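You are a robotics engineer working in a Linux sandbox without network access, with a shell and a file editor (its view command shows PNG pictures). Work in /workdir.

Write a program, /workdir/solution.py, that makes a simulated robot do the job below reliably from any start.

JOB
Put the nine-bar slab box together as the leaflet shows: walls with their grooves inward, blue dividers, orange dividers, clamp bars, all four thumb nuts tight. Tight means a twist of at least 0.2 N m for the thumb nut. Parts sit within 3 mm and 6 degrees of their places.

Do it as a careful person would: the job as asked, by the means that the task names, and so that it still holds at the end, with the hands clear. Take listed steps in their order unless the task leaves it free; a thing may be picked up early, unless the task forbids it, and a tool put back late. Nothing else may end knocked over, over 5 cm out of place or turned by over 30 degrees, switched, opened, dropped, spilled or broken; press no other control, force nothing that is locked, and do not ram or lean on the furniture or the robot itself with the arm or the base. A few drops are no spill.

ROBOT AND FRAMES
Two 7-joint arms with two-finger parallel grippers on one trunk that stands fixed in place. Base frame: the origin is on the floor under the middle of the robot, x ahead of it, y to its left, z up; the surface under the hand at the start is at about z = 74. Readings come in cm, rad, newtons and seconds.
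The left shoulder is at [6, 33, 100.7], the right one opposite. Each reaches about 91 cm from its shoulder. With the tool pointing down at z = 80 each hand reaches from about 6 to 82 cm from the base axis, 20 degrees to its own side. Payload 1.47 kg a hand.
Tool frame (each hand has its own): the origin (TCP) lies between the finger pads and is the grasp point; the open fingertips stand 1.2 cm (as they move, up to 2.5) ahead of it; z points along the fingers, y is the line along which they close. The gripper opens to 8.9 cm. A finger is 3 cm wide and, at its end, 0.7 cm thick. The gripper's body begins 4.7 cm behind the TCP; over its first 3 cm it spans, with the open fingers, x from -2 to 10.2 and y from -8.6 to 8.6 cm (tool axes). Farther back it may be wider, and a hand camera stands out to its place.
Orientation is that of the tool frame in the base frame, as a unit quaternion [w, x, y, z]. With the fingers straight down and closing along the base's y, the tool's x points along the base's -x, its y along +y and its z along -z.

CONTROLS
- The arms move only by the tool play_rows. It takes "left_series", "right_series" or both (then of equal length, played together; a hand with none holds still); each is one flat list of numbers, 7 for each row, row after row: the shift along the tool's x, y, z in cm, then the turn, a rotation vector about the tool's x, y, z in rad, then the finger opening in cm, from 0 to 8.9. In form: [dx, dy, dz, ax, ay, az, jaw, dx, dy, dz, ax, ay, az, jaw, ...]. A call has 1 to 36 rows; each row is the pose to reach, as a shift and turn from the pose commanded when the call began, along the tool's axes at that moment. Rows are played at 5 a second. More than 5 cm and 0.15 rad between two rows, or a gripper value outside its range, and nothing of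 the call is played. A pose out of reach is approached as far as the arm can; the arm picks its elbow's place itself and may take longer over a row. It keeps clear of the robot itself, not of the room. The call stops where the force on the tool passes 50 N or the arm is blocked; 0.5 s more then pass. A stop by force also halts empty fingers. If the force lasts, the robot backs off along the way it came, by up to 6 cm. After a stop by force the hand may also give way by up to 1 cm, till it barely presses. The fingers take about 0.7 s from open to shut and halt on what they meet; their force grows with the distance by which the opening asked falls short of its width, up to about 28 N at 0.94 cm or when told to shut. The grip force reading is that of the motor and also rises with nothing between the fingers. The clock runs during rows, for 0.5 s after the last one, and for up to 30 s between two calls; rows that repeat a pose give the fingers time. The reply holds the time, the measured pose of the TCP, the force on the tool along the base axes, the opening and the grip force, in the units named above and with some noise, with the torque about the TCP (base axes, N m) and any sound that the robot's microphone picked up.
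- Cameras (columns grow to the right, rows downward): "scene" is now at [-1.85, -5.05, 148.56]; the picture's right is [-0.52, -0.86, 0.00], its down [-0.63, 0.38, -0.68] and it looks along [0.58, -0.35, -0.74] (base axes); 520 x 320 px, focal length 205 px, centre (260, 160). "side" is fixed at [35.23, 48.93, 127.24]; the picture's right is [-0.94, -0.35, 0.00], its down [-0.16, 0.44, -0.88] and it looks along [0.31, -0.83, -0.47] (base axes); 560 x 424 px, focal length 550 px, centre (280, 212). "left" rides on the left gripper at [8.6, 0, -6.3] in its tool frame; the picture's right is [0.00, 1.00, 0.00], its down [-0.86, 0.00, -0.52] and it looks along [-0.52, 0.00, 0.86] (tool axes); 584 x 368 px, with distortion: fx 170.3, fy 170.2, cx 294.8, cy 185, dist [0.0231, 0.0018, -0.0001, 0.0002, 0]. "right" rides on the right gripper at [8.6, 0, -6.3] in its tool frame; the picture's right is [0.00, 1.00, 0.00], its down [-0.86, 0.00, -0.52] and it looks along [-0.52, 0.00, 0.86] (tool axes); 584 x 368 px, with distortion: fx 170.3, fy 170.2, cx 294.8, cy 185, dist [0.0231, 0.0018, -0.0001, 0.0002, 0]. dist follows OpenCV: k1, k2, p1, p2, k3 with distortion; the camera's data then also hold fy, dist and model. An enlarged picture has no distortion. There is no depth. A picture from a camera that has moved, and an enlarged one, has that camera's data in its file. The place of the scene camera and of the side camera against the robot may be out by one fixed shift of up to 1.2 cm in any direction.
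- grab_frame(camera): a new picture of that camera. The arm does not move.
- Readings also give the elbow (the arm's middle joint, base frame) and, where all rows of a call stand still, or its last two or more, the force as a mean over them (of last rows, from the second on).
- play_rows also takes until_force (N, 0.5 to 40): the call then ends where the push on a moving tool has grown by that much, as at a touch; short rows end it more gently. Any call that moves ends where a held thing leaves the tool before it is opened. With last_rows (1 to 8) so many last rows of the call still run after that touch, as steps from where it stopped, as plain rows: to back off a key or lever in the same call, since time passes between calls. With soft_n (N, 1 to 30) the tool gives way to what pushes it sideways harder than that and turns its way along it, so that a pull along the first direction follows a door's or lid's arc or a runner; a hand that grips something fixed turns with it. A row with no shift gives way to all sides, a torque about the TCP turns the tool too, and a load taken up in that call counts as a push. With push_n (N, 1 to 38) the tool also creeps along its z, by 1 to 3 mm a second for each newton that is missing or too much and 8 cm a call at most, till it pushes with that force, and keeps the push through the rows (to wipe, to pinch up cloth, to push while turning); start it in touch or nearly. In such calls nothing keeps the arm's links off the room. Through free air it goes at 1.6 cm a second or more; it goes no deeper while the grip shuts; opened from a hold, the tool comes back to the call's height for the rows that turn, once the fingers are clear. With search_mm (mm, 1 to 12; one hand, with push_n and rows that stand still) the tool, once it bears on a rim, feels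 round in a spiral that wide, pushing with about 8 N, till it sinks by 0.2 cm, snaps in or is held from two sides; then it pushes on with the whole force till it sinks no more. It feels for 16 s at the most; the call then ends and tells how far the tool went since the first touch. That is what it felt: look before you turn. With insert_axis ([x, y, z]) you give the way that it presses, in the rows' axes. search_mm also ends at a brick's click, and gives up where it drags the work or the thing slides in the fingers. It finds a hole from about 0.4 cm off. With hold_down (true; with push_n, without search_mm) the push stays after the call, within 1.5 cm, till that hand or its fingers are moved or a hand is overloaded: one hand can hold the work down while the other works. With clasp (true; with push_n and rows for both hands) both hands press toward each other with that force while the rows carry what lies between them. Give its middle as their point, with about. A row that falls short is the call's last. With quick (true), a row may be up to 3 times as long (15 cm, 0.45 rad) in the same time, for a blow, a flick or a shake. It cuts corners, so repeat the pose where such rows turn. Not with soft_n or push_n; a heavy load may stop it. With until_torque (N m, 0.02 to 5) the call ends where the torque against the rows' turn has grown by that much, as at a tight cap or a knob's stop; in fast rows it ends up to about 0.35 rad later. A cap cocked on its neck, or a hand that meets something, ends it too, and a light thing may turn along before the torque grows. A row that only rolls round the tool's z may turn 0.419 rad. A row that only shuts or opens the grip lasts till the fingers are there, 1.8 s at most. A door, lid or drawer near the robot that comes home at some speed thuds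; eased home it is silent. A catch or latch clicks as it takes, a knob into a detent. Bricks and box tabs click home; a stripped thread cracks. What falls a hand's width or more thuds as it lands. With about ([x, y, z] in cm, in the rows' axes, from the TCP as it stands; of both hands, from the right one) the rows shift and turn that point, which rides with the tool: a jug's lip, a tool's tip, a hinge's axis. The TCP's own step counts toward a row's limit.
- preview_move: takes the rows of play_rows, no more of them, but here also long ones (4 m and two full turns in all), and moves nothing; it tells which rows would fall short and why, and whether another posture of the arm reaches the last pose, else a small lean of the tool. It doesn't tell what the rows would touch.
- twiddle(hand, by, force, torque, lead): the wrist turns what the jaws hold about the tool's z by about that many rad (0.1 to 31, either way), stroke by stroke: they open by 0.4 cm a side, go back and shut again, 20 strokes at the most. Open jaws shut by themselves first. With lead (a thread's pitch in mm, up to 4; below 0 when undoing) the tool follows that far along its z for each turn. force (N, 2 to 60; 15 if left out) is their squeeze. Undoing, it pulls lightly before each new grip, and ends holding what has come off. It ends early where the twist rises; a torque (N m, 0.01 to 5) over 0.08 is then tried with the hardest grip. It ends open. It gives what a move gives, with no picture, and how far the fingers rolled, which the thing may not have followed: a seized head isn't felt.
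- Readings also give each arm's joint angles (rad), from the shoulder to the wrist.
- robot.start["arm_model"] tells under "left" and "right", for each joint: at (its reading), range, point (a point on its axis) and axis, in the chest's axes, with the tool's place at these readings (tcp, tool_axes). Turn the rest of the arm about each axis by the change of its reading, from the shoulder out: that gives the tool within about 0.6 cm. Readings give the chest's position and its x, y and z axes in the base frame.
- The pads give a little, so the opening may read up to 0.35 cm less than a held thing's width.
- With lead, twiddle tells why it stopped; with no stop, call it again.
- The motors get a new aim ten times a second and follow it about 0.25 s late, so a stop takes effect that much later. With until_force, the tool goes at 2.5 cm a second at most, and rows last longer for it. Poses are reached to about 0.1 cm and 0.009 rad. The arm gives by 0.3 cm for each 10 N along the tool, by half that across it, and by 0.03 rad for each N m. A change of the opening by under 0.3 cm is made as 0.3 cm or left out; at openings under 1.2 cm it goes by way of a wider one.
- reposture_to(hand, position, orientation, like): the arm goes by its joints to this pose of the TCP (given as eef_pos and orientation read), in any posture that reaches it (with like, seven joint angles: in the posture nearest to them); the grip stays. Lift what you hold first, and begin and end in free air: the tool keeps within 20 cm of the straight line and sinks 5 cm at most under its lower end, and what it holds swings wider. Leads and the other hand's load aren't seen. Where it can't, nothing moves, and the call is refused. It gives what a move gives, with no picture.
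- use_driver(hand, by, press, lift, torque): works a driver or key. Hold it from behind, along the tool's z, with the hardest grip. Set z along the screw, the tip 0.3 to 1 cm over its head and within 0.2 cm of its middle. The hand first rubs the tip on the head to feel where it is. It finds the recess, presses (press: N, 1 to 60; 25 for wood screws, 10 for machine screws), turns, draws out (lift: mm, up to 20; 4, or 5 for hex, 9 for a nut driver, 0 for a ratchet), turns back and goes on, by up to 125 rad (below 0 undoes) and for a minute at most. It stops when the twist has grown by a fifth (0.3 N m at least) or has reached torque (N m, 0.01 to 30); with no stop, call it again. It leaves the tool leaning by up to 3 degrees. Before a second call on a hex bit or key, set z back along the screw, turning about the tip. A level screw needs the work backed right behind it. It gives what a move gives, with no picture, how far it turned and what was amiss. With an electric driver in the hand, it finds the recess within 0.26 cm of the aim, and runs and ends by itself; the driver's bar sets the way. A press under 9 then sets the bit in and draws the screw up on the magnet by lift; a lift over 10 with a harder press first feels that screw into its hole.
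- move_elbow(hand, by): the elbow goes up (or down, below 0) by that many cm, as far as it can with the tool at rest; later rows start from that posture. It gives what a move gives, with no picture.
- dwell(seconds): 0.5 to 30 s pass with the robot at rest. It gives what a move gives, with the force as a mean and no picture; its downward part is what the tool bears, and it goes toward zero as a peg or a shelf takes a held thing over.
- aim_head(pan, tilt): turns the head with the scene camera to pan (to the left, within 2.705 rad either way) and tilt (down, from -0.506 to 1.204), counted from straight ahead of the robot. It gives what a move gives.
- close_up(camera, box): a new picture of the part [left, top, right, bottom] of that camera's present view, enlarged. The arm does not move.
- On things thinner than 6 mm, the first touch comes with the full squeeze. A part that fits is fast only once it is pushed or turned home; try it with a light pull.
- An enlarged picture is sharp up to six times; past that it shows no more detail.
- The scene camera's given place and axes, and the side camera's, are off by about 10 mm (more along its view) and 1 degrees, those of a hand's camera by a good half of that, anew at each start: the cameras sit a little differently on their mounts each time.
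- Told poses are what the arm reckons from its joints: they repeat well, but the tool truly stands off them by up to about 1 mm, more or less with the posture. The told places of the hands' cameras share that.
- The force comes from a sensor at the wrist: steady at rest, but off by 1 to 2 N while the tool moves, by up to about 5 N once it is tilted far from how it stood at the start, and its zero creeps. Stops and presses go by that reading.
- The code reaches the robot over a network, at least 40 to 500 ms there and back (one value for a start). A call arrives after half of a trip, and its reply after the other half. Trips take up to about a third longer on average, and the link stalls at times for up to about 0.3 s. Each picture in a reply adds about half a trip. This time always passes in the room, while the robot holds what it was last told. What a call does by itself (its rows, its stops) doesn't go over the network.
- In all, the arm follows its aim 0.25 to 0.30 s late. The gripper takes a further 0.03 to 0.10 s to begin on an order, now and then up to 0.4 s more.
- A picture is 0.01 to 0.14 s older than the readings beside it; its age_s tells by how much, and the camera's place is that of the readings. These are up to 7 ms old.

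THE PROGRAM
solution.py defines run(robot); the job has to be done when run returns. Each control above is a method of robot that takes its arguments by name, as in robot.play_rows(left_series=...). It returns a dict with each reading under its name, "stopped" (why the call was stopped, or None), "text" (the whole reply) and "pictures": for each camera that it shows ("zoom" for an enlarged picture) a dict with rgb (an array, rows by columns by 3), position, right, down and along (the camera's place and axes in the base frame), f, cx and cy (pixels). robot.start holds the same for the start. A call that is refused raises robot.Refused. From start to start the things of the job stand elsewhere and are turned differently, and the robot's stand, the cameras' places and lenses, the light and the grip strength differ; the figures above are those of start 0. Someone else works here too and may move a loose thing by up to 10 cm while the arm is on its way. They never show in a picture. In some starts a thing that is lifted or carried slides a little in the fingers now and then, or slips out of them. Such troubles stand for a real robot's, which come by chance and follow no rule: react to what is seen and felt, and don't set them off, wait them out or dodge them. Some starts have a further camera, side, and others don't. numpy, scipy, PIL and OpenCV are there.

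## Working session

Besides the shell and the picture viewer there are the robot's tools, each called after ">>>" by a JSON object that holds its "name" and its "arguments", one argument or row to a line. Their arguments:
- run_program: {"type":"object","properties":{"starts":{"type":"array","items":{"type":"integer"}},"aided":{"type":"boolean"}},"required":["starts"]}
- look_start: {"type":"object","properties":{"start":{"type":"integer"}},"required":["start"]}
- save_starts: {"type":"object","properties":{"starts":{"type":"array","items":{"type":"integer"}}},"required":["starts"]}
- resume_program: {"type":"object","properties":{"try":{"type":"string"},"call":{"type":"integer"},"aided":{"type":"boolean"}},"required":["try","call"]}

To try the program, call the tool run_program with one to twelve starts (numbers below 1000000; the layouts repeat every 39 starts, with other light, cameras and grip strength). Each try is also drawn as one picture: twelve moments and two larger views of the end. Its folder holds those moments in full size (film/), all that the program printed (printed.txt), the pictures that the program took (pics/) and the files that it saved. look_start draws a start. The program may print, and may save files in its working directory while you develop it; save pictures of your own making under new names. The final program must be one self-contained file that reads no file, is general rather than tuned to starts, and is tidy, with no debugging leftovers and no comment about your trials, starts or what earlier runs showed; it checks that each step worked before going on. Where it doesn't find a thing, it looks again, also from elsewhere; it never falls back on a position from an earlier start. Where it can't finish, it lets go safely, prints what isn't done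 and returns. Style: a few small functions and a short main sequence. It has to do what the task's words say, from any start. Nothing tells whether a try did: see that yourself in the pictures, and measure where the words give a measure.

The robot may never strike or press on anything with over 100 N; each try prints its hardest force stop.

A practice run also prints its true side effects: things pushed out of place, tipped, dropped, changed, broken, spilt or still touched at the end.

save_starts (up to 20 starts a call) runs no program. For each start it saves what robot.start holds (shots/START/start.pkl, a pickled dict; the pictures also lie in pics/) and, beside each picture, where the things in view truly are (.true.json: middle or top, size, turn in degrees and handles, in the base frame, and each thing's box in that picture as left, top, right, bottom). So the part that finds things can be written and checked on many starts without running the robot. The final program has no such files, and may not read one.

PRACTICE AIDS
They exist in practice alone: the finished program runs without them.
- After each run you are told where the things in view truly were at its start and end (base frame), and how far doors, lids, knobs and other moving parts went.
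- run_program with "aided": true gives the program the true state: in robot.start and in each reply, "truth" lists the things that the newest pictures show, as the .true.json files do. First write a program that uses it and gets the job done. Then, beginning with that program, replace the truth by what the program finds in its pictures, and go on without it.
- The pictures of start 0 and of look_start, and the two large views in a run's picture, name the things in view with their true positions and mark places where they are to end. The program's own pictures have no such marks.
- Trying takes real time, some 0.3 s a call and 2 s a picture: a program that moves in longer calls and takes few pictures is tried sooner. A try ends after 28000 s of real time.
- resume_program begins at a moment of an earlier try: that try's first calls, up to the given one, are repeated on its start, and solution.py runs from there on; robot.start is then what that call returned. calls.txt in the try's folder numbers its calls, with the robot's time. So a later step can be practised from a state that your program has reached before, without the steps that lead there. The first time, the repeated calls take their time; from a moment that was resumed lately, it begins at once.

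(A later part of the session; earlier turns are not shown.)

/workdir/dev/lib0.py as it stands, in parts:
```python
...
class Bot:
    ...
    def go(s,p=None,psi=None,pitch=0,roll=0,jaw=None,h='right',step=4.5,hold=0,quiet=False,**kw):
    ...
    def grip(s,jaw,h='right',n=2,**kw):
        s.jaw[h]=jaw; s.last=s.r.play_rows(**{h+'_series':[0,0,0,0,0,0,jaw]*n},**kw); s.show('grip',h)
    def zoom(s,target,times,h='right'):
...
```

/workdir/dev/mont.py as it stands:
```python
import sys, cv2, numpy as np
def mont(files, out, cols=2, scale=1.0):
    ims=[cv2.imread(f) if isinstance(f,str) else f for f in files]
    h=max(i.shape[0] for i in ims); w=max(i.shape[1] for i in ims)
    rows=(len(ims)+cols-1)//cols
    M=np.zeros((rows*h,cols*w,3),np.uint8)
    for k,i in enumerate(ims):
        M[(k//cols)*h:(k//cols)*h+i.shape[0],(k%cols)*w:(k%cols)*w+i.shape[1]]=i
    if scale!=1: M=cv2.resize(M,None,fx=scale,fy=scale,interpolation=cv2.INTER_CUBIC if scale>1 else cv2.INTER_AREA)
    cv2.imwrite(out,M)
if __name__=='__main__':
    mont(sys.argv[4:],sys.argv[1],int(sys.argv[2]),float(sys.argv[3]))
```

>>> {"name": "run_program", "arguments": {
  "starts": [0],
  "aided": true
}}

```text
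start 0: the program ran to its end; ended at 98 s after 56 calls; force stops 0; side effects: none; picture: runs/004_start0/film.png
truly, at the start (base frame, cm): slab box base middle [71.4, -28.4, 78.1], turned -90.0 degrees; long wall middle [68.9, -11.7, 77.1], turned 0.0 degrees; long wall middle [68.9, -45.1, 77.1], turned -180.0 degrees; short wall middle [68.9, -7.4, 77.1], turned 0.0 degrees; short wall middle [68.9, -49.4, 77.1], turned -180.0 degrees; blue divider middle [68.9, -3.4, 77.1], turned 0.0 degrees; blue divider middle [68.9, -53.4, 77.1], turned -180.0 degrees; orange divider middle [68.9, 0.1, 77.1], turned 0.0 degrees; orange divider middle [68.9, -56.9, 77.1], turned -180.0 degrees; clamp bar middle [55.3, -26.1, 74.5], turned 71.0 degrees; clamp bar middle [39.1, -16.6, 74.5], turned 91.0 degrees; thumb nut middle [46.1, -37.8, 74.6], turned 155.0 degrees; thumb nut middle [86.6, 3.0, 74.6], turned -80.0 degrees; thumb nut middle [54.2, -61.1, 74.6], turned 164.0 degrees; thumb nut middle [54.6, -55.1, 74.6], turned -68.0 degrees; green soap strip middle [54.9, 9.8, 74.7], turned 0.0 degrees
truly, at the end (base frame, cm): slab box base middle [64.5, -28.4, 78.1], turned -90.0 degrees; long wall middle [68.9, -11.7, 77.1], turned 0.0 degrees; long wall middle [68.9, -45.1, 77.1], turned -180.0 degrees; short wall middle [68.9, -7.4, 77.1], turned 0.0 degrees; short wall middle [68.9, -49.4, 77.1], turned -180.0 degrees; blue divider middle [68.9, -3.4, 77.1], turned 0.0 degrees; blue divider middle [68.9, -53.4, 77.1], turned -180.0 degrees; orange divider middle [68.9, 0.1, 77.1], turned 0.0 degrees; orange divider middle [68.9, -56.9, 77.1], turned -180.0 degrees; clamp bar middle [52.9, -25.6, 74.5], turned 84.0 degrees; clamp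 bar middle [39.1, -16.6, 74.5], turned 91.0 degrees; thumb nut middle [46.1, -37.8, 74.6], turned 155.0 degrees; thumb nut middle [86.6, 3.0, 74.6], turned -80.0 degrees; thumb nut middle [54.2, -61.1, 74.6], turned 164.0 degrees; thumb nut middle [54.6, -55.1, 74.6], turned -68.0 degrees; yellow soap strip middle [54.9, 35.9, 74.7], turned 0.0 degrees
  ] a=[ 0.23  0.34 -0.12] F=[0.0, 0.0, 0.4] T=[0.0, 0.0, 0.01] gap=5.0 gf=0.1 q=[0.052, 1.258, -1.143, 0.471, -2.086, -1.662, 2.763] stop=None ['right hand out of reach, approached as far as the arm can: row 5 (row 5: joint 6 at its end (1 is at the shoulder); short by 1.8 cm and 0.0 rad)']
go t=76.1 rt=54 p=[ 63.09 -38.73  80.08] a=[ 0.11  0.11 -0.11] F=[0.1, 0.1, 0.0] T=[-0.01, 0.01, 0.01] gap=5.0 gf=0.0 q=[0.094, 1.436, -1.281, 0.511, -1.89, -1.546, 2.745] stop=None []
grip t=77.9 rt=56 p=[ 63.09 -38.78  80.07] a=[ 0.    0.11 -0.11] F=[-0.5, -1.2, 0.3] T=[0.05, 0.04, 0.09] gap=2.2 gf=27.6 q=[0.094, 1.436, -1.279, 0.513, -1.89, -1.546, 2.747] stop=None []
go t=80.2 rt=59 p=[ 63.12 -38.68  80.37] a=[-0.11  0.11 -0.34] F=[-0.6, -1.8, -3.4] T=[-0.07, 0.08, -0.09] gap=2.2 gf=27.9 q=[0.091, 1.468, -1.417, 0.485, -1.758, -1.588, 2.754] stop=None []
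go t=82.6 rt=62 p=[ 62.91 -38.67  81.4 ] a=[-0.23 -0.34 -0.69] F=[0.2, -0.1, -5.5] T=[-0.45, 0.38, -0.02] gap=2.2 gf=28.1 q=[0.091, 1.468, -1.494, 0.476, -1.7, -1.627, 2.759] stop=None []
go t=84.7 rt=64 p=[ 63.06 -38.56  80.94] a=[-0.   -0.    0.23] F=[0.8, 1.0, -4.0] T=[-0.13, 0.08, 0.01] gap=2.2 gf=27.6 q=[0.091, 1.485, -1.534, 0.485, -1.639, -1.632, 2.745] stop=None ['right hand out of reach, approached as far as the arm can: row 4 (row 4: joint 6 at its end (1 is at the shoulder); short by 0.3 cm and 0.0 rad)']
go t=86.5 rt=67 p=[ 62.09 -38.8   80.08] a=[-0.23  0.34  0.34] F=[2.0, 0.7, -3.4] T=[-0.07, -0.08, -0.21] gap=2.2 gf=27.6 q=[0.258, 1.436, -1.429, 0.855, -1.756, -1.552, 2.562] stop=None []
go t=88.7 rt=70 p=[ 60.03 -38.76  80.04] a=[-0.46  0.11  0.12] F=[3.8, -1.1, -1.3] T=[-0.05, -0.12, -0.45] gap=2.2 gf=28.5 q=[0.363, 1.333, -1.311, 1.101, -1.899, -1.454, 2.463] stop=None []
go t=90.9 rt=73 p=[ 58.02 -38.71  80.03] a=[-0.34  0.   -0.23] F=[4.4, -0.5, -0.5] T=[0.09, 0.04, -0.45] gap=2.25 gf=27.8 q=[0.45, 1.29, -1.316, 1.292, -1.916, -1.41, 2.37] stop=None []
go t=93.1 rt=77 p=[ 56.04 -38.76  80.02] a=[0.34 0.   0.23] F=[3.9, 0.0, -1.7] T=[-0.03, -0.04, -0.47] gap=2.25 gf=27.8 q=[0.511, 1.25, -1.318, 1.44, -1.927, -1.377, 2.283] stop=None []
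grip t=94.5 rt=79 p=[ 55.91 -38.7   80.03] a=[1.26 0.   0.23] F=[0.2, 0.0, 0.2] T=[0.0, 0.03, 0.01] gap=5.0 gf=0.0 q=[0.515, 1.248, -1.316, 1.445, -1.929, -1.375, 2.265] stop=None []
go t=97.0 rt=80 p=[ 56.02 -38.54  94.88] a=[-0.11 -0.11 -0.23] F=[0.3, 0.0, 0.1] T=[-0.01, 0.05, 0.01] gap=5.0 gf=0.0 q=[0.438, 1.009, -1.311, 1.187, -2.189, -1.567, 2.47] stop=None []
```

```bash
cd /workdir; cut -c1-330 runs/004_start0/printed.txt | head -28; ls runs/004_start0/pics/*png; python3 dev/mont.py /tmp/m.png 2 1.2 $(ls runs/004_start0/pics/*zoom.png | head -4);  python3 dev/mont.py /tmp/m2.png 3 1.0 $(ls runs/004_start0/pics/*.png | tail -n +9)
```

```text
go t=3.4 rt=2 p=[ 40.01  35.   107.98] a=[-89.84   0.08   0.08] F=[-0.4, 0.4, -0.3] T=[-0.05, -0.05, 0.0] gap=8.88 gf=0.0 q=[0.222, -0.482, -0.215, 2.161, -0.098, 1.45, -1.525] stop=None []
go t=6.8 rt=5 p=[ 54.94 -27.96 100.04] a=[-90.16   0.16   0.  ] F=[0.1, 0.2, 0.2] T=[-0.03, 0.01, 0.01] gap=8.88 gf=0.2 q=[-0.737, 0.084, 0.869, 1.878, -0.07, 1.21, 1.73] stop=None []
go t=10.8 rt=8 p=[ 62.06 -27.94 100.05] a=[-0.67 65.09  0.83] F=[0.0, 0.0, 0.4] T=[-0.06, 0.02, -0.01] gap=8.88 gf=0.0 q=[-0.787, -0.049, 0.862, 2.204, -2.854, 0.173, 2.929] stop=None []
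go t=17.0 rt=12 p=[ 61.8  -28.08  99.81] a=[ 0.24  7.91 -0.13] F=[0.0, -0.2, 0.3] T=[0.02, 0.0, 0.0] gap=8.88 gf=0.1 q=[0.26, 1.066, -1.04, 0.461, -2.232, -1.672, 2.997] stop=None ['right hand out of reach, approached as far as the arm can: row 10 (row 10: joint 6 at its end (1 is at the shoulder); short by 0.2 cm and 0.14 rad)'
go t=18.8 rt=14 p=[ 54.6  -38.81  87.66] a=[0.11 0.23 0.11] F=[0.1, 0.2, -0.1] T=[-0.01, 0.01, 0.0] gap=8.88 gf=0.0 q=[0.375, 0.824, -0.894, 1.403, -2.485, -1.222, 2.559] stop=None []
go t=21.6 rt=16 p=[ 62.26 -38.    86.69] a=[35.17  0.03  0.11] F=[-0.2, -0.1, -0.5] T=[0.01, -0.03, 0.0] gap=8.88 gf=0.2 q=[0.03, 1.262, -0.782, 0.44, -2.403, -1.56, 2.251] stop=None ['right hand out of reach, approached as far as the arm can: row 6 (row 6: the arm is stretched; short by 0.7 cm and 0.052 rad)']
go t=23.7 rt=18 p=[ 54.97 -39.1   90.08] a=[44.92  0.17 -0.19] F=[0.0, -0.1, 0.1] T=[0.0, 0.01, -0.01] gap=8.88 gf=0.0 q=[0.293, 0.77, -0.766, 1.325, -2.606, -1.25, 1.864] stop=None []
go t=25.9 rt=19 p=[ 54.54 -17.91  87.74] a=[-0.11  0.   -0.11] F=[0.1, -0.3, 0.1] T=[0.04, 0.02, 0.01] gap=8.88 gf=0.1 q=[0.773, 0.93, -0.963, 1.267, -2.393, -1.309, 2.971] stop=None []
go t=27.8 rt=21 p=[ 60.22 -17.89  87.65] a=[0.34 0.   0.11] F=[0.0, 0.0, 0.0] T=[0.0, -0.01, 0.01] gap=8.88 gf=0.0 q=[0.52, 1.314, -1.342, 0.611, -1.902, -1.653, 3.061] stop=None ['right hand out of reach, approached as far as the arm can: row 2 (row 2: joint 6, 7 at its end (1 is at the shoulder); short by 2.6 cm and 0.0 rad)']
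go t=30.1 rt=22 p=[ 60.97 -19.82  87.62] a=[0.34 0.35 0.46] F=[-0.1, 0.1, 0.1] T=[-0.02, -0.02, 0.01] gap=8.88 gf=0.0 q=[0.461, 1.318, -1.332, 0.571, -1.897, -1.653, 3.042] stop=None ['right hand out of reach, approached as far as the arm can: row 1 (row 1: joint 6, 7 at its end (1 is at the shoulder); short by 2.0 cm and 0.0 ra
go t=33.6 rt=25 p=[ 51.42 -46.76  85.39] a=[-0.23  0.12 -0.34] F=[0.1, 0.0, 0.0] T=[0.01, 0.0, 0.0] gap=8.88 gf=0.1 q=[0.372, 0.958, -1.187, 1.56, -2.224, -1.26, 2.183] stop=None []
go t=35.3 rt=26 p=[ 57.41 -46.95  85.22] a=[ 0.12 -0.34  0.23] F=[0.5, 0.0, -0.1] T=[0.0, 0.06, 0.02] gap=8.88 gf=0.1 q=[0.185, 1.14, -1.14, 1.112, -2.154, -1.422, 2.354] stop=None []
go t=37.1 rt=27 p=[ 57.31 -55.05  85.31] a=[-0.23  0.34  0.  ] F=[0.1, -0.3, -0.1] T=[0.03, 0.02, 0.01] gap=8.88 gf=0.1 q=[-0.084, 1.232, -1.133, 0.82, -2.11, -1.501, 2.334] stop=None []
go t=39.9 rt=29 p=[ 46.02 -55.27  82.73] a=[ 0.34 -0.11  0.11] F=[0.1, 0.1, -0.1] T=[-0.01, 0.02, 0.0] gap=8.88 gf=0.1 q=[0.145, 0.885, -1.073, 1.66, -2.293, -1.134, 1.97] stop=None []
go t=41.7 rt=31 p=[ 50.   -44.94  90.06] a=[-0.23  0.   -0.11] F=[0.1, 0.0, 0.4] T=[0.0, 0.02, 0.0] gap=8.88 gf=0.1 q=[0.44, 0.822, -1.192, 1.59, -2.353, -1.281, 2.265] stop=None []
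go t=43.2 rt=32 p=[ 43.23 -36.03  82.61] a=[-0.11  0.11 -0.23] F=[0.1, 0.3, -0.2] T=[-0.05, 0.02, 0.01] gap=8.88 gf=0.1 q=[0.817, 0.693, -1.229, 2.077, -2.328, -0.972, 2.288] stop=None []
go t=45.0 rt=33 p=[ 50.07 -45.01  90.01] a=[ 0.23 -0.11  0.11] F=[0.5, 0.0, 0.3] T=[0.0, 0.06, 0.01] gap=8.88 gf=0.0 q=[0.436, 0.834, -1.203, 1.585, -2.339, -1.293, 2.248] stop=None []
go t=47.0 rt=35 p=[ 45.04 -50.04  80.  ] a=[-0.11 -0.23 -0.  ] F=[0.0, 0.1, 0.2] T=[-0.02, -0.01, 0.01] gap=0.0 gf=22.6 q=[0.3, 0.84, -1.072, 1.848, -2.271, -1.019, 1.997] stop=None []
go t=53.7 rt=39 p=[ 45.03 -49.92  76.36] a=[-0.11 -0.23 -0.  ] F=[0.2, 0.1, 0.6] T=[-0.01, 0.05, 0.01] gap=0.0 gf=22.8 q=[0.265, 0.887, -1.012, 1.868, -2.21, -0.956, 1.955] stop=stopped in row 27 (right hand): the force on the tool changed by as much as was asked; the commanded pose now lies on the row's line, as far along as th
go t=55.3 rt=40 p=[ 44.94 -50.03  77.96] a=[-0.    0.46  0.23] F=[0.2, -0.1, 0.1] T=[0.02, 0.04, 0.0] gap=2.6 gf=0.0 q=[0.279, 0.853, -1.038, 1.876, -2.227, -0.972, 1.957] stop=None []
go t=60.1 rt=44 p=[ 44.99 -49.98  76.45] a=[ 0.    0.23 -0.23] F=[0.4, -0.1, 0.9] T=[0.01, 0.04, 0.0] gap=2.6 gf=0.1 q=[0.271, 0.88, -1.018, 1.876, -2.206, -0.949, 1.948] stop=stopped in row 18 (right hand): the force on the tool changed by as much as was asked; the commanded pose now lies on the row's line, as far along as the 
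go t=61.7 rt=45 p=[ 45.07 -50.05  77.98] a=[-0.   -0.23  0.  ] F=[0.1, 0.1, 0.1] T=[-0.01, 0.0, 0.01] gap=5.0 gf=0.1 q=[0.283, 0.869, -1.044, 1.857, -2.232, -0.99, 1.969] stop=None []
go t=66.8 rt=48 p=[ 45.02 -50.03  76.22] a=[ 0.   -0.23  0.11] F=[0.0, 0.2, 0.7] T=[0.02, 0.01, 0.02] gap=5.0 gf=0.0 q=[0.264, 0.894, -1.014, 1.864, -2.203, -0.96, 1.948] stop=stopped in row 21 (right hand): the force on the tool changed by as much as was asked; the commanded pose now lies on the row's line, as far along as the 
go t=69.0 rt=50 p=[ 44.83 -49.99  89.98] a=[-0.    0.34  0.23] F=[0.1, 0.3, 0.2] T=[-0.05, 0.02, 0.01] gap=5.0 gf=0.0 q=[0.396, 0.735, -1.246, 1.759, -2.389, -1.215, 2.077] stop=None []
go t=71.1 rt=51 p=[ 61.67 -39.56  90.  ] a=[ 0.23  0.34 -0.12] F=[0.0, 0.0, 0.4] T=[0.0, 0.0, 0.01] gap=5.0 gf=0.1 q=[0.052, 1.258, -1.143, 0.471, -2.086, -1.662, 2.763] stop=None ['right hand out of reach, approached as far as the arm can: row 5 (row 5: joint 6 at its end (1 is at the shoulder); short by 1.8 cm and 0.0 rad)']
go t=76.1 rt=54 p=[ 63.09 -38.73  80.08] a=[ 0.11  0.11 -0.11] F=[0.1, 0.1, 0.0] T=[-0.01, 0.01, 0.01] gap=5.0 gf=0.0 q=[0.094, 1.436, -1.281, 0.511, -1.89, -1.546, 2.745] stop=None []
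grip t=77.9 rt=56 p=[ 63.09 -38.78  80.07] a=[ 0.    0.11 -0.11] F=[-0.5, -1.2, 0.3] T=[0.05, 0.04, 0.09] gap=2.2 gf=27.6 q=[0.094, 1.436, -1.279, 0.513, -1.89, -1.546, 2.747] stop=None []
go t=80.2 rt=59 p=[ 63.12 -38.68  80.37] a=[-0.11  0.11 -0.34] F=[-0.6, -1.8, -3.4] T=[-0.07, 0.08, -0.09] gap=2.2 gf=27.9 q=[0.091, 1.468, -1.417, 0.485, -1.758, -1.588, 2.754] stop=None []
runs/004_start0/pics/000_left.png
runs/004_start0/pics/000_right.png
runs/004_start0/pics/000_scene.png
runs/004_start0/pics/000_side.png
runs/004_start0/pics/005_zoom.png
runs/004_start0/pics/006_zoom.png
runs/004_start0/pics/007_zoom.png
runs/004_start0/pics/009_zoom.png
runs/004_start0/pics/013_zoom.png
runs/004_start0/pics/014_right.png
runs/004_start0/pics/016_zoom.png
runs/004_start0/pics/020_zoom.png
runs/004_start0/pics/022_zoom.png
runs/004_start0/pics/025_zoom.png
runs/004_start0/pics/027_zoom.png
runs/004_start0/pics/030_zoom.png
runs/004_start0/pics/032_zoom.png
runs/004_start0/pics/034_zoom.png
runs/004_start0/pics/038_zoom.png
runs/004_start0/pics/042_right.png
runs/004_start0/pics/046_right.png
runs/004_start0/pics/057_right.png
runs/004_start0/pics/061_zoom.png
runs/004_start0/pics/071_zoom.png
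```

View /tmp/m.png

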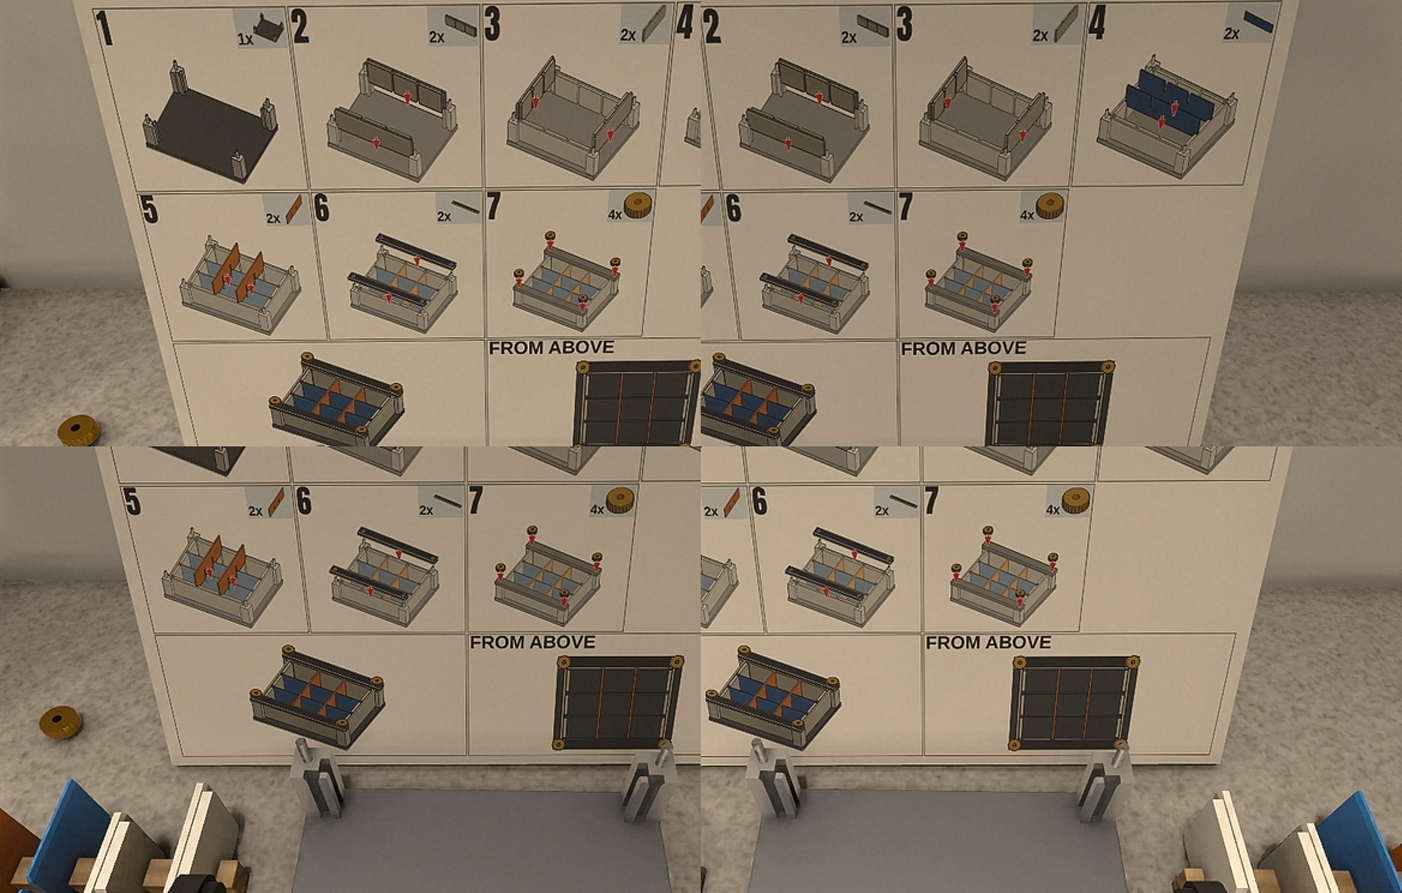

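View /tmp/m2.png

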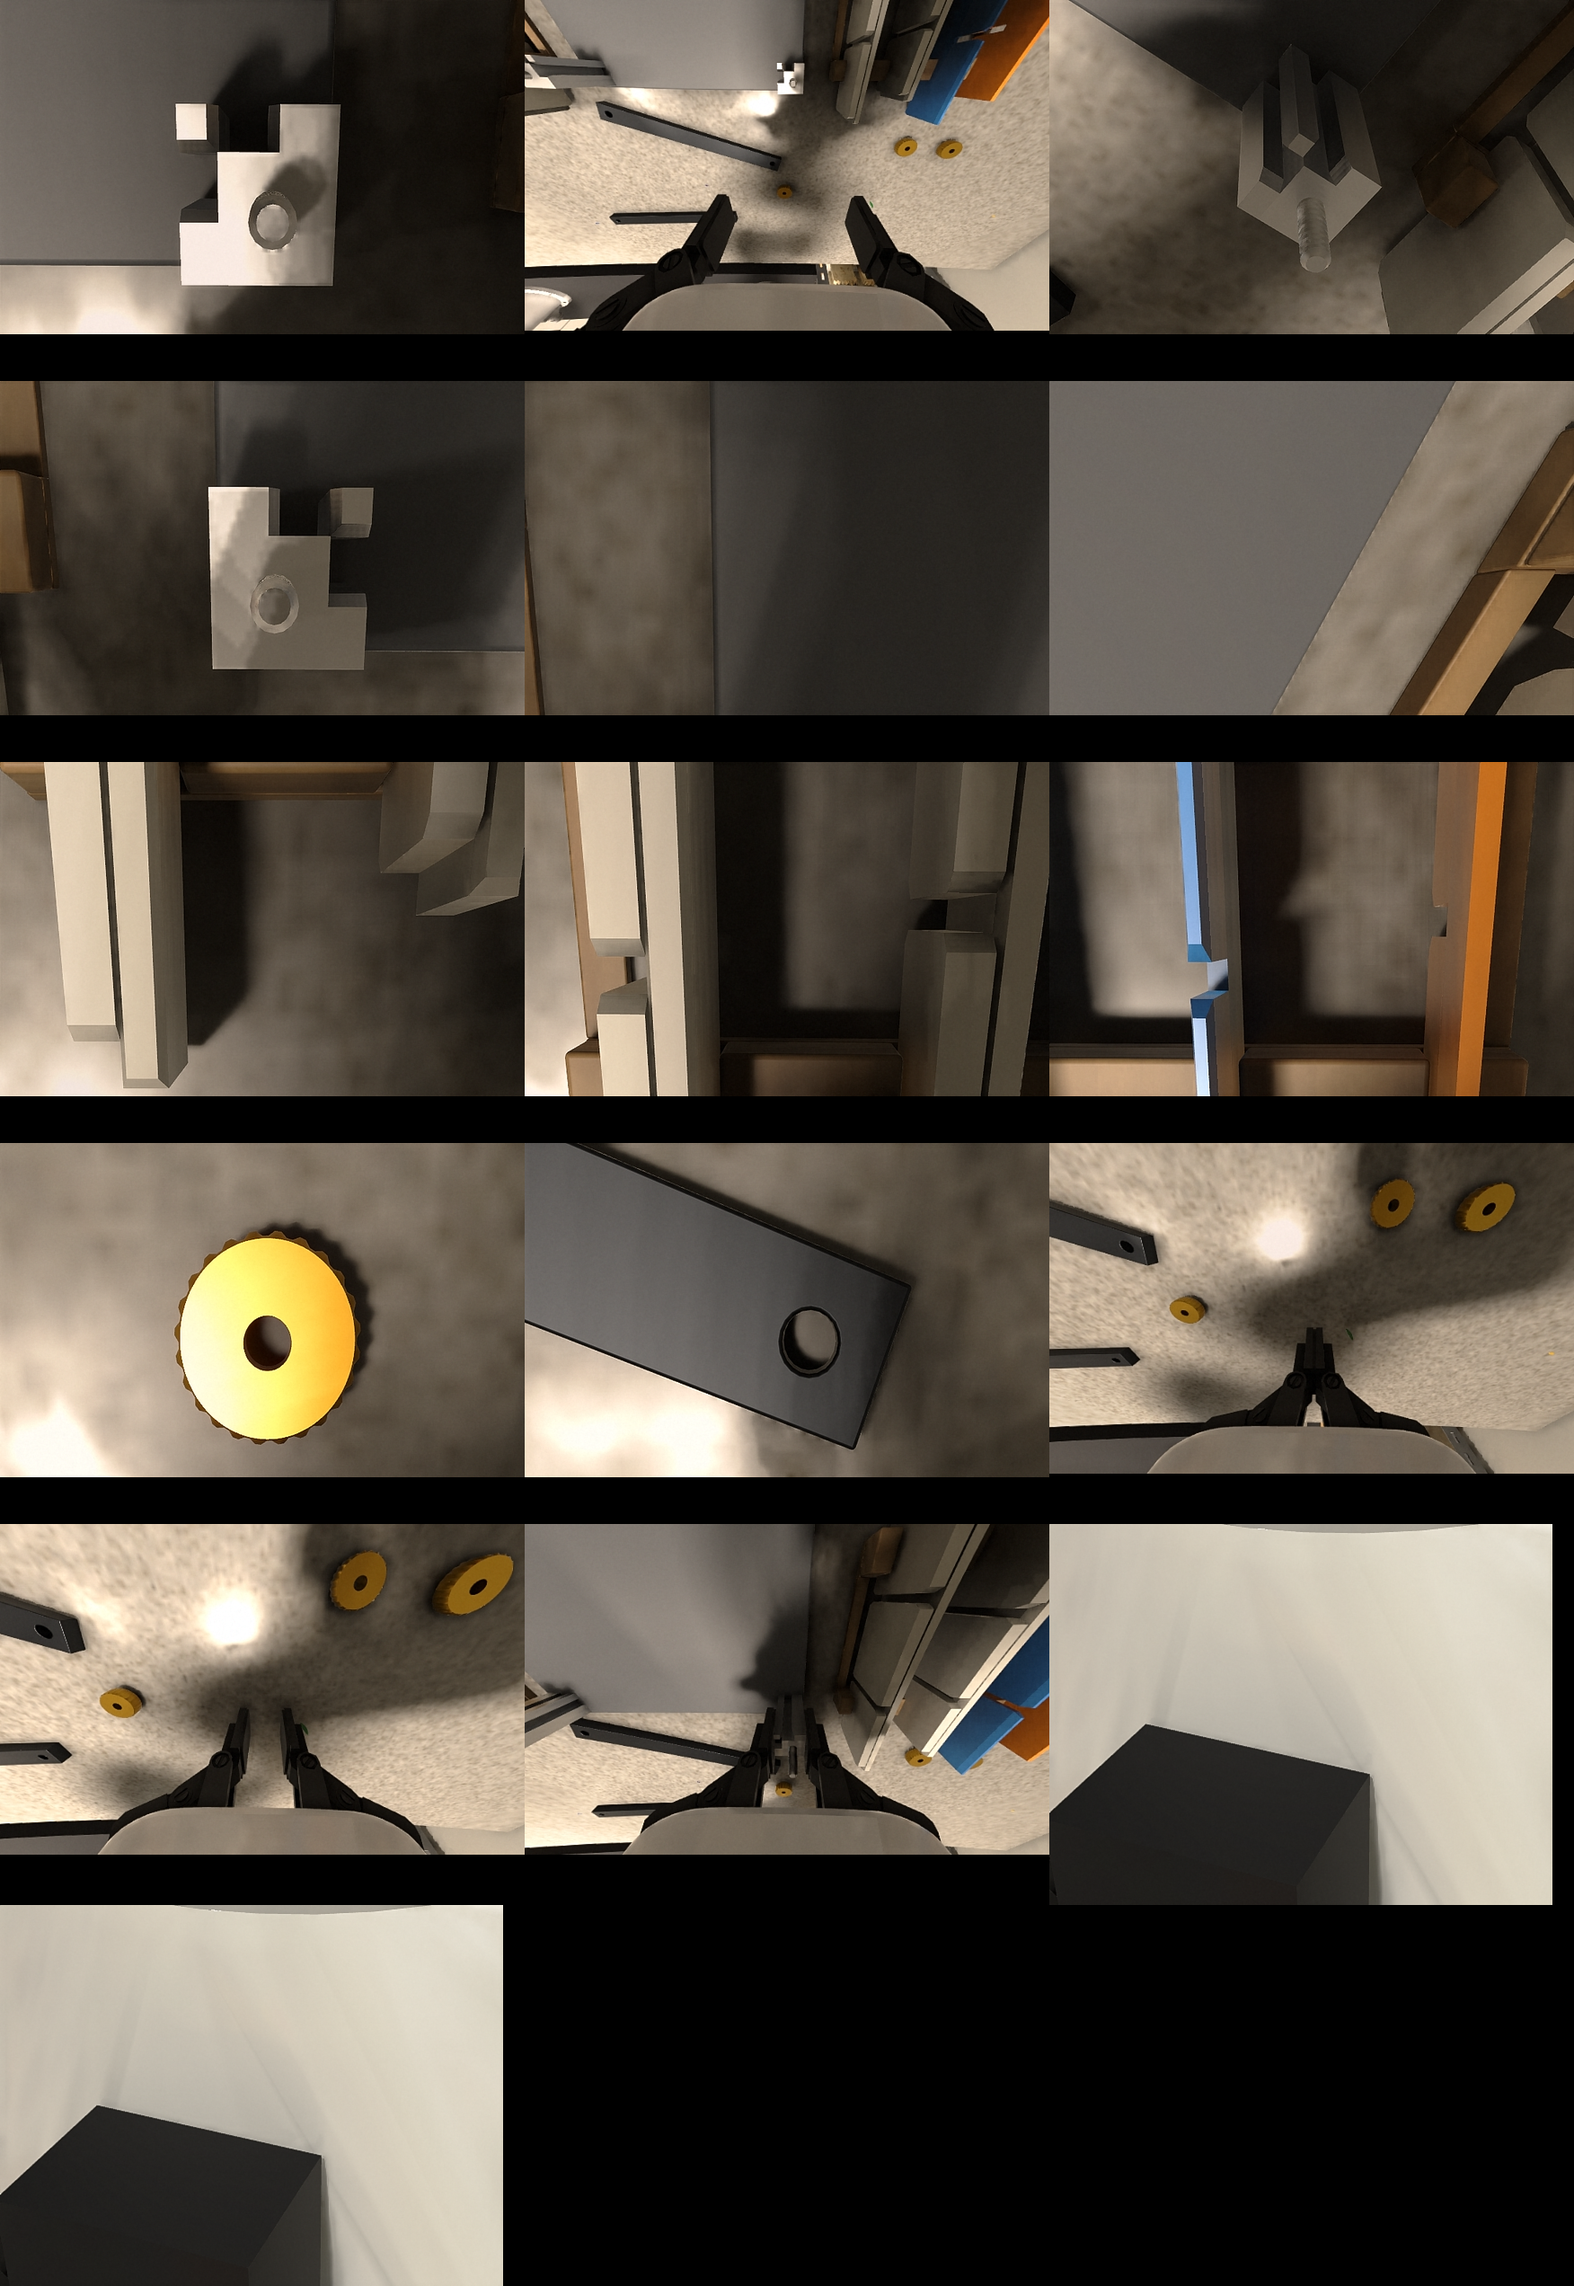

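```bash
cd /workdir; cat > dev/pic.py <<'E'
import json, cv2, numpy as np
def load(f):
    d=json.load(open(f[:-4]+'.json')); d['rgb']=cv2.imread(f)[:,:,::-1].copy(); return d
def proj(d,P):
    c=(P-np.array(d['position']))@np.array([d['right'],d['down'],d['along']]).T
    x,y=c[...,0]/c[...,2],c[...,1]/c[...,2]
    if 'dist' in d:
        k1,k2,p1,p2,k3=d['dist']; r=x*x+y*y; k=1+r*(k1+r*(k2+r*k3))
        x,y=x*k+2*p1*x*y+p2*(r+2*x*x),y*k+p1*(r+2*y*y)+2*p2*x*y
    return np.stack([d['f']*x+d['cx'],d.get('fy',d['f'])*y+d['cy']],-1)
def ortho(d,c,half,res):
    g=np.arange(-half,half,res)
    X,Y=np.meshgrid(c[0]-g,c[1]-g,indexing='ij')
    uv=proj(d,np.stack([X,Y,X*0+c[2]],-1)).astype(np.float32)
    return cv2.remap(d['rgb'],uv[...,0],uv[...,1],cv2.INTER_CUBIC)
E
python3 - <<'E'
import sys; sys.path.insert(0,'dev')
from pic import *; from mont import mont
ims=[]
for n,z in (('013',80),('020',80),('027',79.6),('030',79.6),('032',79.5),('034',75.2),('038',75)):
    d=load(f'runs/004_start0/pics/{n}_zoom.png'); print(n,d['position'],d['f'],d['cx'],d['cy'],d['rgb'].shape)
    c=np.array([*d['position'][:2],z])
    if n in('027','030'): c[1]+=1.2
    if n=='013': continue
    o=ortho(d,c+[-.2,0,0],2.0,0.008)[:,:,::-1].astype(float)
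    o=(255*(o/o.max())**0.7).astype(np.uint8).copy()
    for k in range(0,500,25):
        cv2.line(o,(k,0),(k,12 if k%125==0 else 5),(0,255,0)); cv2.line(o,(0,k),(12 if k%125==0 else 5,k),(0,255,0))
    ims.append(o)
mont(ims,'/tmp/m.png',3)
E
```

```text
013 [63.11, -38.95, 94.14] 1028.5 281.6 803.7 (372, 584, 3)
020 [63.09, -17.9, 94.14] 1027.7 295.4 812.1 (372, 584, 3)
027 [59.96, -46.86, 91.84] 1030.2 274.9 863.4 (372, 584, 3)
030 [65.94, -47.02, 91.6] 1029.4 282.7 809.8 (372, 584, 3)
032 [65.79, -55.17, 91.79] 1026.9 300.4 812.4 (372, 584, 3)
034 [54.58, -55.33, 89.13] 1028.5 300.9 806.3 (372, 584, 3)
038 [51.79, -36.08, 89.03] 1028.5 299.0 812.1 (372, 584, 3)
```

View /tmp/m.png

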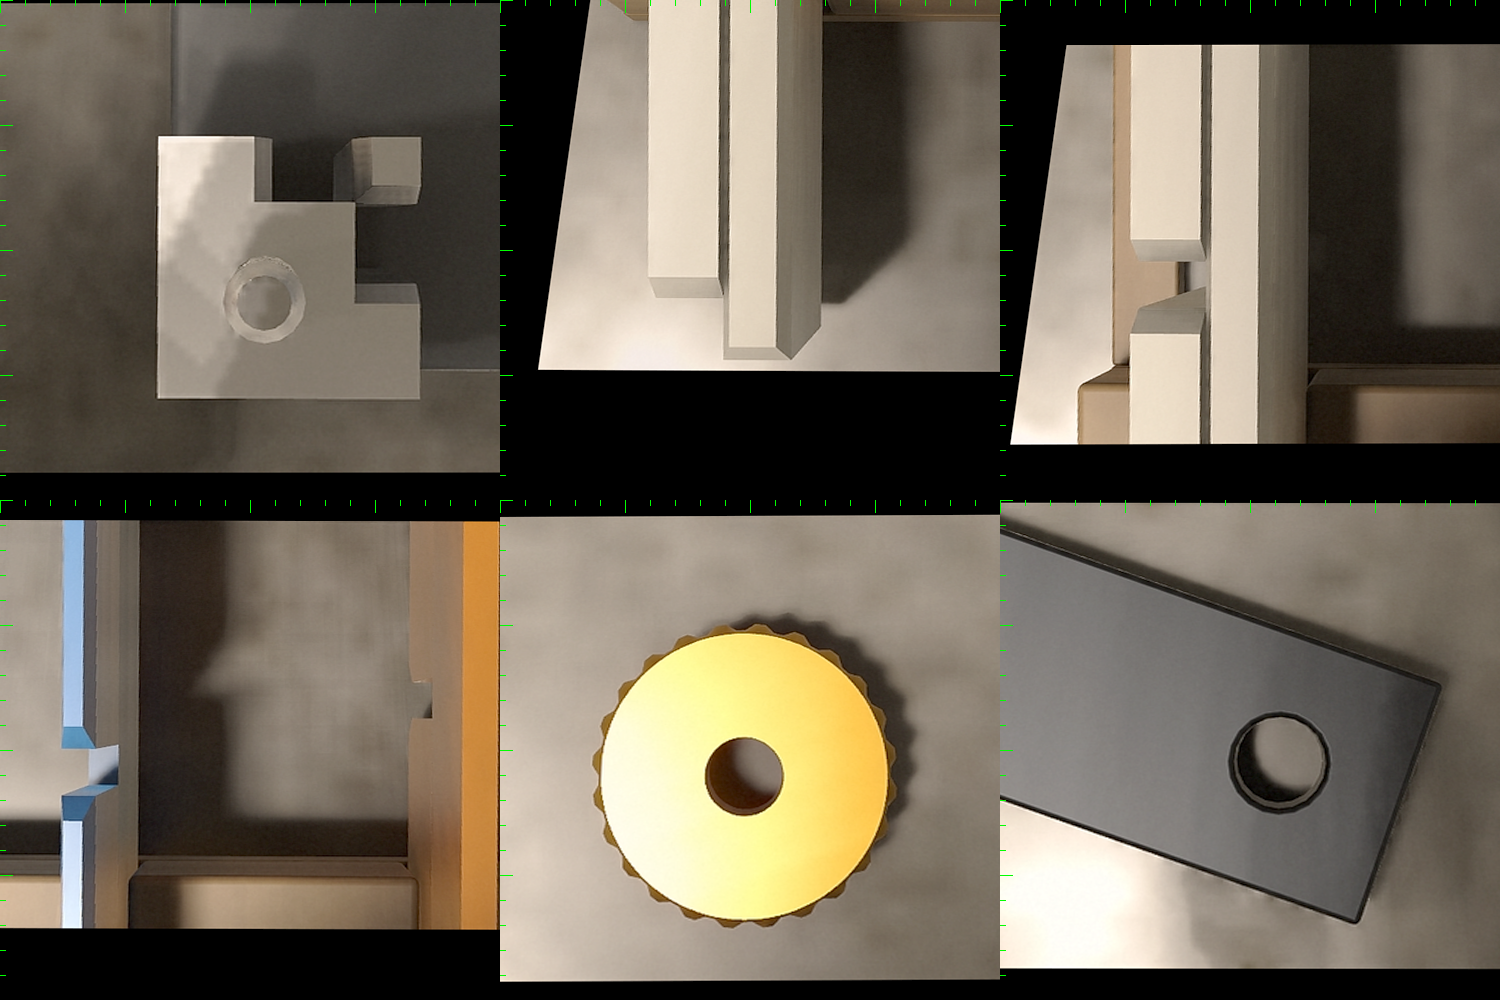

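```bash
cd /workdir; cat > solution.py <<'E'
import sys; sys.path.insert(0,'/workdir/dev')
from lib0 import *
def side(robot,P,times=6):
    d=robot.start['pictures']['side']; c=np.array([d['right'],d['down'],d['along']])@(np.array(P)-d['position'])
    u,v=d['cx']+d['f']*c[0]/c[2],d['cy']+d['f']*c[1]/c[2]; w,h=280/times,212/times
    return robot.close_up(camera='side',box=[float(x) for x in(u-w,v-h,u+w,v+h)])
def tr(b,name):
    print('   truth',[(t['centre'],t['yaw'],t['tilt']) for t in b.last['truth']['things'] if t['name']==name] if isinstance(b.last['truth'],dict) else [(t['centre'],t['yaw'],t['tilt']) for t in b.last['truth'] if t['name']==name])
def run(robot):
    b=Bot(robot); g=lambda: robot.grab_frame(camera='right')
    for P in ([61.5,0.1,77],[66.5,0.1,77],[61,-5,78],[77,-45,77],[72,-45,77],[79.9,-39,79],[62.9,-17.8,80]): side(robot,P)
    for p,psi in (([62,-35,100],-90),([62,-30,97],-135),([66,-28,97],-45),([70,-28,97],0),([66,-28,97],45),([62,-22,100],90),([62,-26,97],135)):
        b.go(p,psi,jaw=0); g(); b.zoom([71.4,-28.4,76],1.8)
    b.go([62,-22,95],90,pitch=20); g()
    b.go([62,-22,95],90,pitch=-20); g()
    b.go([62,-22,95],90,roll=20); g()
    b.go([66,-36,88],45); b.zoom([62.9,-39,79],5)
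    b.go([66,-21,88],-45); b.zoom([62.9,-17.8,79],5)
    # clear bar
    b.go([55.3,-26.1,85],71,jaw=5); g()
    b.go([55.3,-26.1,76.6],71); b.grip(0); b.go([55.3,-26.1,80],71); g(); b.zoom([58.7,-16.1,78.4],4)
    b.go([43,-50,80],20); b.go([43,-50,76.6],20,until_force=4); b.grip(4); b.go([43,-50,88],20)
    b.go([63.1,-38.8,88],0,jaw=4); b.go([63.1,-38.8,80],0); b.grip(0); b.go([56.1,-38.8,80.05],0,step=0.5); b.go([56.1,-38.8,80.05],0); b.grip(4); b.go([56.1,-38.8,90],0)
    b.go([64,-28,97],0); g(); b.go([64,-28,97],0); tr(b,'slab box base')
    bx,by=64.4,-28.4
    jobs=[('long wall',-45.1,(bx+7.8,by),90),('long wall',-11.7,(bx-7.8,by),90),('short wall',-49.4,(bx,by-9.9),0),('short wall',-7.4,(bx,by+9.9),0),
          ('blue divider',-53.4,(bx+2.45,by),90),('blue divider',-3.4,(bx-2.45,by),90),('orange divider',-56.9,(bx,by-3.15),0),('orange divider',0.1,(bx,by+3.15),0)]
    for name,y,(x1,y1),psi in jobs:
        b.go([68.9,y,86],0,jaw=2.8 if 'wall' in name else 2.0); g()
        b.go([68.9,y,82.5],0); b.go([68.9,y,79],0,until_force=5); b.grip(0); g(); 
        b.go([68.9,y,86],0,step=1); tr(b,name); g()
        b.go([66,y,88],0)
        b.go([x1,y1,88],psi); b.go([x1,y1,85],psi); b.go([x1,y1,85],psi); g(); 
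        robot.close_up(camera='right',box=[149,20,441,204])
        b.go([x1,y1,79.3],psi,step=0.3,until_force=6); tr(b,name); tr(b,'slab box base')
        b.grip(2.6 if 'wall' in name else 1.6); b.go([x1,y1,88],psi); g()
E
```

```text
(no output)
```

>>> {"name": "run_program", "arguments": {
  "starts": [0],
  "aided": true
}}

```text
start 0: the program ran to its end; ended at 285 s after 203 calls; force stops 0; side effects: none; picture: runs/005_start0/film.png
truly, at the start (base frame, cm): slab box base middle [71.4, -28.4, 78.1], turned -90.0 degrees; long wall middle [68.9, -11.7, 77.1], turned 0.0 degrees; long wall middle [68.9, -45.1, 77.1], turned -180.0 degrees; short wall middle [68.9, -7.4, 77.1], turned 0.0 degrees; short wall middle [68.9, -49.4, 77.1], turned -180.0 degrees; blue divider middle [68.9, -3.4, 77.1], turned 0.0 degrees; blue divider middle [68.9, -53.4, 77.1], turned -180.0 degrees; orange divider middle [68.9, 0.1, 77.1], turned 0.0 degrees; orange divider middle [68.9, -56.9, 77.1], turned -180.0 degrees; clamp bar middle [55.3, -26.1, 74.5], turned 71.0 degrees; clamp bar middle [39.1, -16.6, 74.5], turned 91.0 degrees; thumb nut middle [46.1, -37.8, 74.6], turned 155.0 degrees; thumb nut middle [86.6, 3.0, 74.6], turned -80.0 degrees; thumb nut middle [54.2, -61.1, 74.6], turned 164.0 degrees; thumb nut middle [54.6, -55.1, 74.6], turned -68.0 degrees; green soap strip middle [54.9, 9.8, 74.7], turned 0.0 degrees
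truly, at the end (base frame, cm): slab box base middle [65.4, -28.9, 78.1], turned -93.0 degrees; long wall middle [52.1, -28.9, 75.6], turned 92.0 degrees; long wall middle [73.2, -28.0, 77.7], turned -85.0 degrees; short wall middle [65.4, -14.9, 76.0], turned -3.0 degrees; short wall middle [64.6, -42.4, 76.5], turned -180.0 degrees; blue divider middle [63.8, -28.2, 75.6], turned 88.0 degrees; blue divider middle [66.2, -28.3, 75.3], turned -100.0 degrees; orange divider middle [64.5, -24.9, 78.2], turned 0.0 degrees; orange divider middle [64.5, -28.8, 75.9], turned -179.0 degrees; clamp bar middle [49.0, -36.7, 74.5], turned 60.0 degrees; clamp bar middle [39.1, -16.6, 74.5], turned 91.0 degrees; thumb nut middle [45.6, -37.6, 74.6], turned 154.0 degrees; thumb nut middle [86.6, 3.0, 74.6], turned -80.0 degrees; thumb nut middle [54.2, -61.1, 74.6], turned 164.0 degrees; thumb nut middle [54.6, -55.1, 74.6], turned -68.0 degrees; slab box leaflet middle [93.1, -27.1, 87.3], turned -89.0 degrees
[0.6, -0.1, -0.1] T=[0.0, 0.09, 0.01] gap=0.28 gf=24.9 q=[0.225, 1.197, 0.838, 0.651, -0.768, 1.482, 0.696] stop=None ['hardest press of base, trunk or arm so far: 58 N', 'stops so far: 3']
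   truth [([68.9, 0.2, 84.2], 0.0, 0), ([64.5, -31.4, 78.3], -177.0, 2)]
go t=270.6 rt=293 p=[66.01  0.06 87.87] a=[ 0.    0.34 -0.46] F=[0.8, -0.4, -0.3] T=[0.03, 0.14, 0.0] gap=0.28 gf=24.8 q=[0.101, 1.044, 0.878, 0.958, -0.749, 1.408, 0.794] stop=None ['hardest press of base, trunk or arm so far: 58 N', 'stops so far: 3']
go t=273.4 rt=297 p=[ 64.39 -25.    88.06] a=[ 0.   -0.34  0.11] F=[0.7, -0.3, -0.2] T=[0.02, 0.1, 0.0] gap=0.28 gf=25.3 q=[-0.644, 0.768, 1.047, 1.602, -0.702, 1.196, 0.555] stop=None ['hardest press of base, trunk or arm so far: 58 N', 'stops so far: 3']
go t=275.2 rt=301 p=[ 64.48 -25.44  84.99] a=[ 0.    0.23 -0.23] F=[0.7, 0.0, -0.2] T=[-0.02, 0.11, 0.0] gap=0.28 gf=25.2 q=[-0.649, 0.812, 1.028, 1.639, -0.759, 1.136, 0.581] stop=None ['hardest press of base, trunk or arm so far: 58 N', 'stops so far: 3']
go t=276.3 rt=302 p=[ 64.35 -25.23  85.08] a=[ 0.   -0.23  0.11] F=[0.7, -0.1, -0.2] T=[0.0, 0.11, 0.0] gap=0.28 gf=24.8 q=[-0.648, 0.812, 1.031, 1.635, -0.75, 1.143, 0.579] stop=None ['hardest press of base, trunk or arm so far: 58 N', 'stops so far: 3']
go t=281.6 rt=314 p=[ 64.49 -25.27  80.48] a=[-0.11 -0.    0.11] F=[0.4, 0.2, 0.8] T=[-0.04, 0.06, 0.0] gap=0.28 gf=24.9 q=[-0.611, 0.866, 0.958, 1.66, -0.798, 1.054, 0.604] stop=stopped in row 19 (right hand): the force on the tool changed by as much as was asked; the commanded pose now lies on the row's line, as far along as the tool got ['hardest press of base, trunk or arm so far: 58 N', 'stops so far: 3', "stopped in row 19 (right hand): the force on the tool changed by as much as was asked; the commanded pose now lies on the row's line, as far along as the tool got"]
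   truth [([64.5, -25.2, 78.2], 0.0, 0), ([64.5, -28.8, 75.9], -179.0, 90)]
   truth [([65.4, -28.9, 78.1], -93.0, 0)]
grip t=283.0 rt=317 p=[ 64.49 -25.27  80.48] a=[-0.11 -0.    0.11] F=[0.6, 0.0, 0.1] T=[-0.01, 0.09, 0.0] gap=1.6 gf=0.0 q=[-0.611, 0.866, 0.958, 1.658, -0.798, 1.054, 0.604] stop=None ['hardest press of base, trunk or arm so far: 58 N', 'stops so far: 3']
go t=284.3 rt=319 p=[ 64.29 -25.28  87.93] a=[-0.11 -0.    0.11] F=[0.5, -0.3, -0.3] T=[0.0, 0.09, 0.01] gap=1.6 gf=0.0 q=[-0.656, 0.763, 1.049, 1.618, -0.702, 1.182, 0.555] stop=None ['hardest press of base, trunk or arm so far: 58 N', 'stops so far: 3']
```

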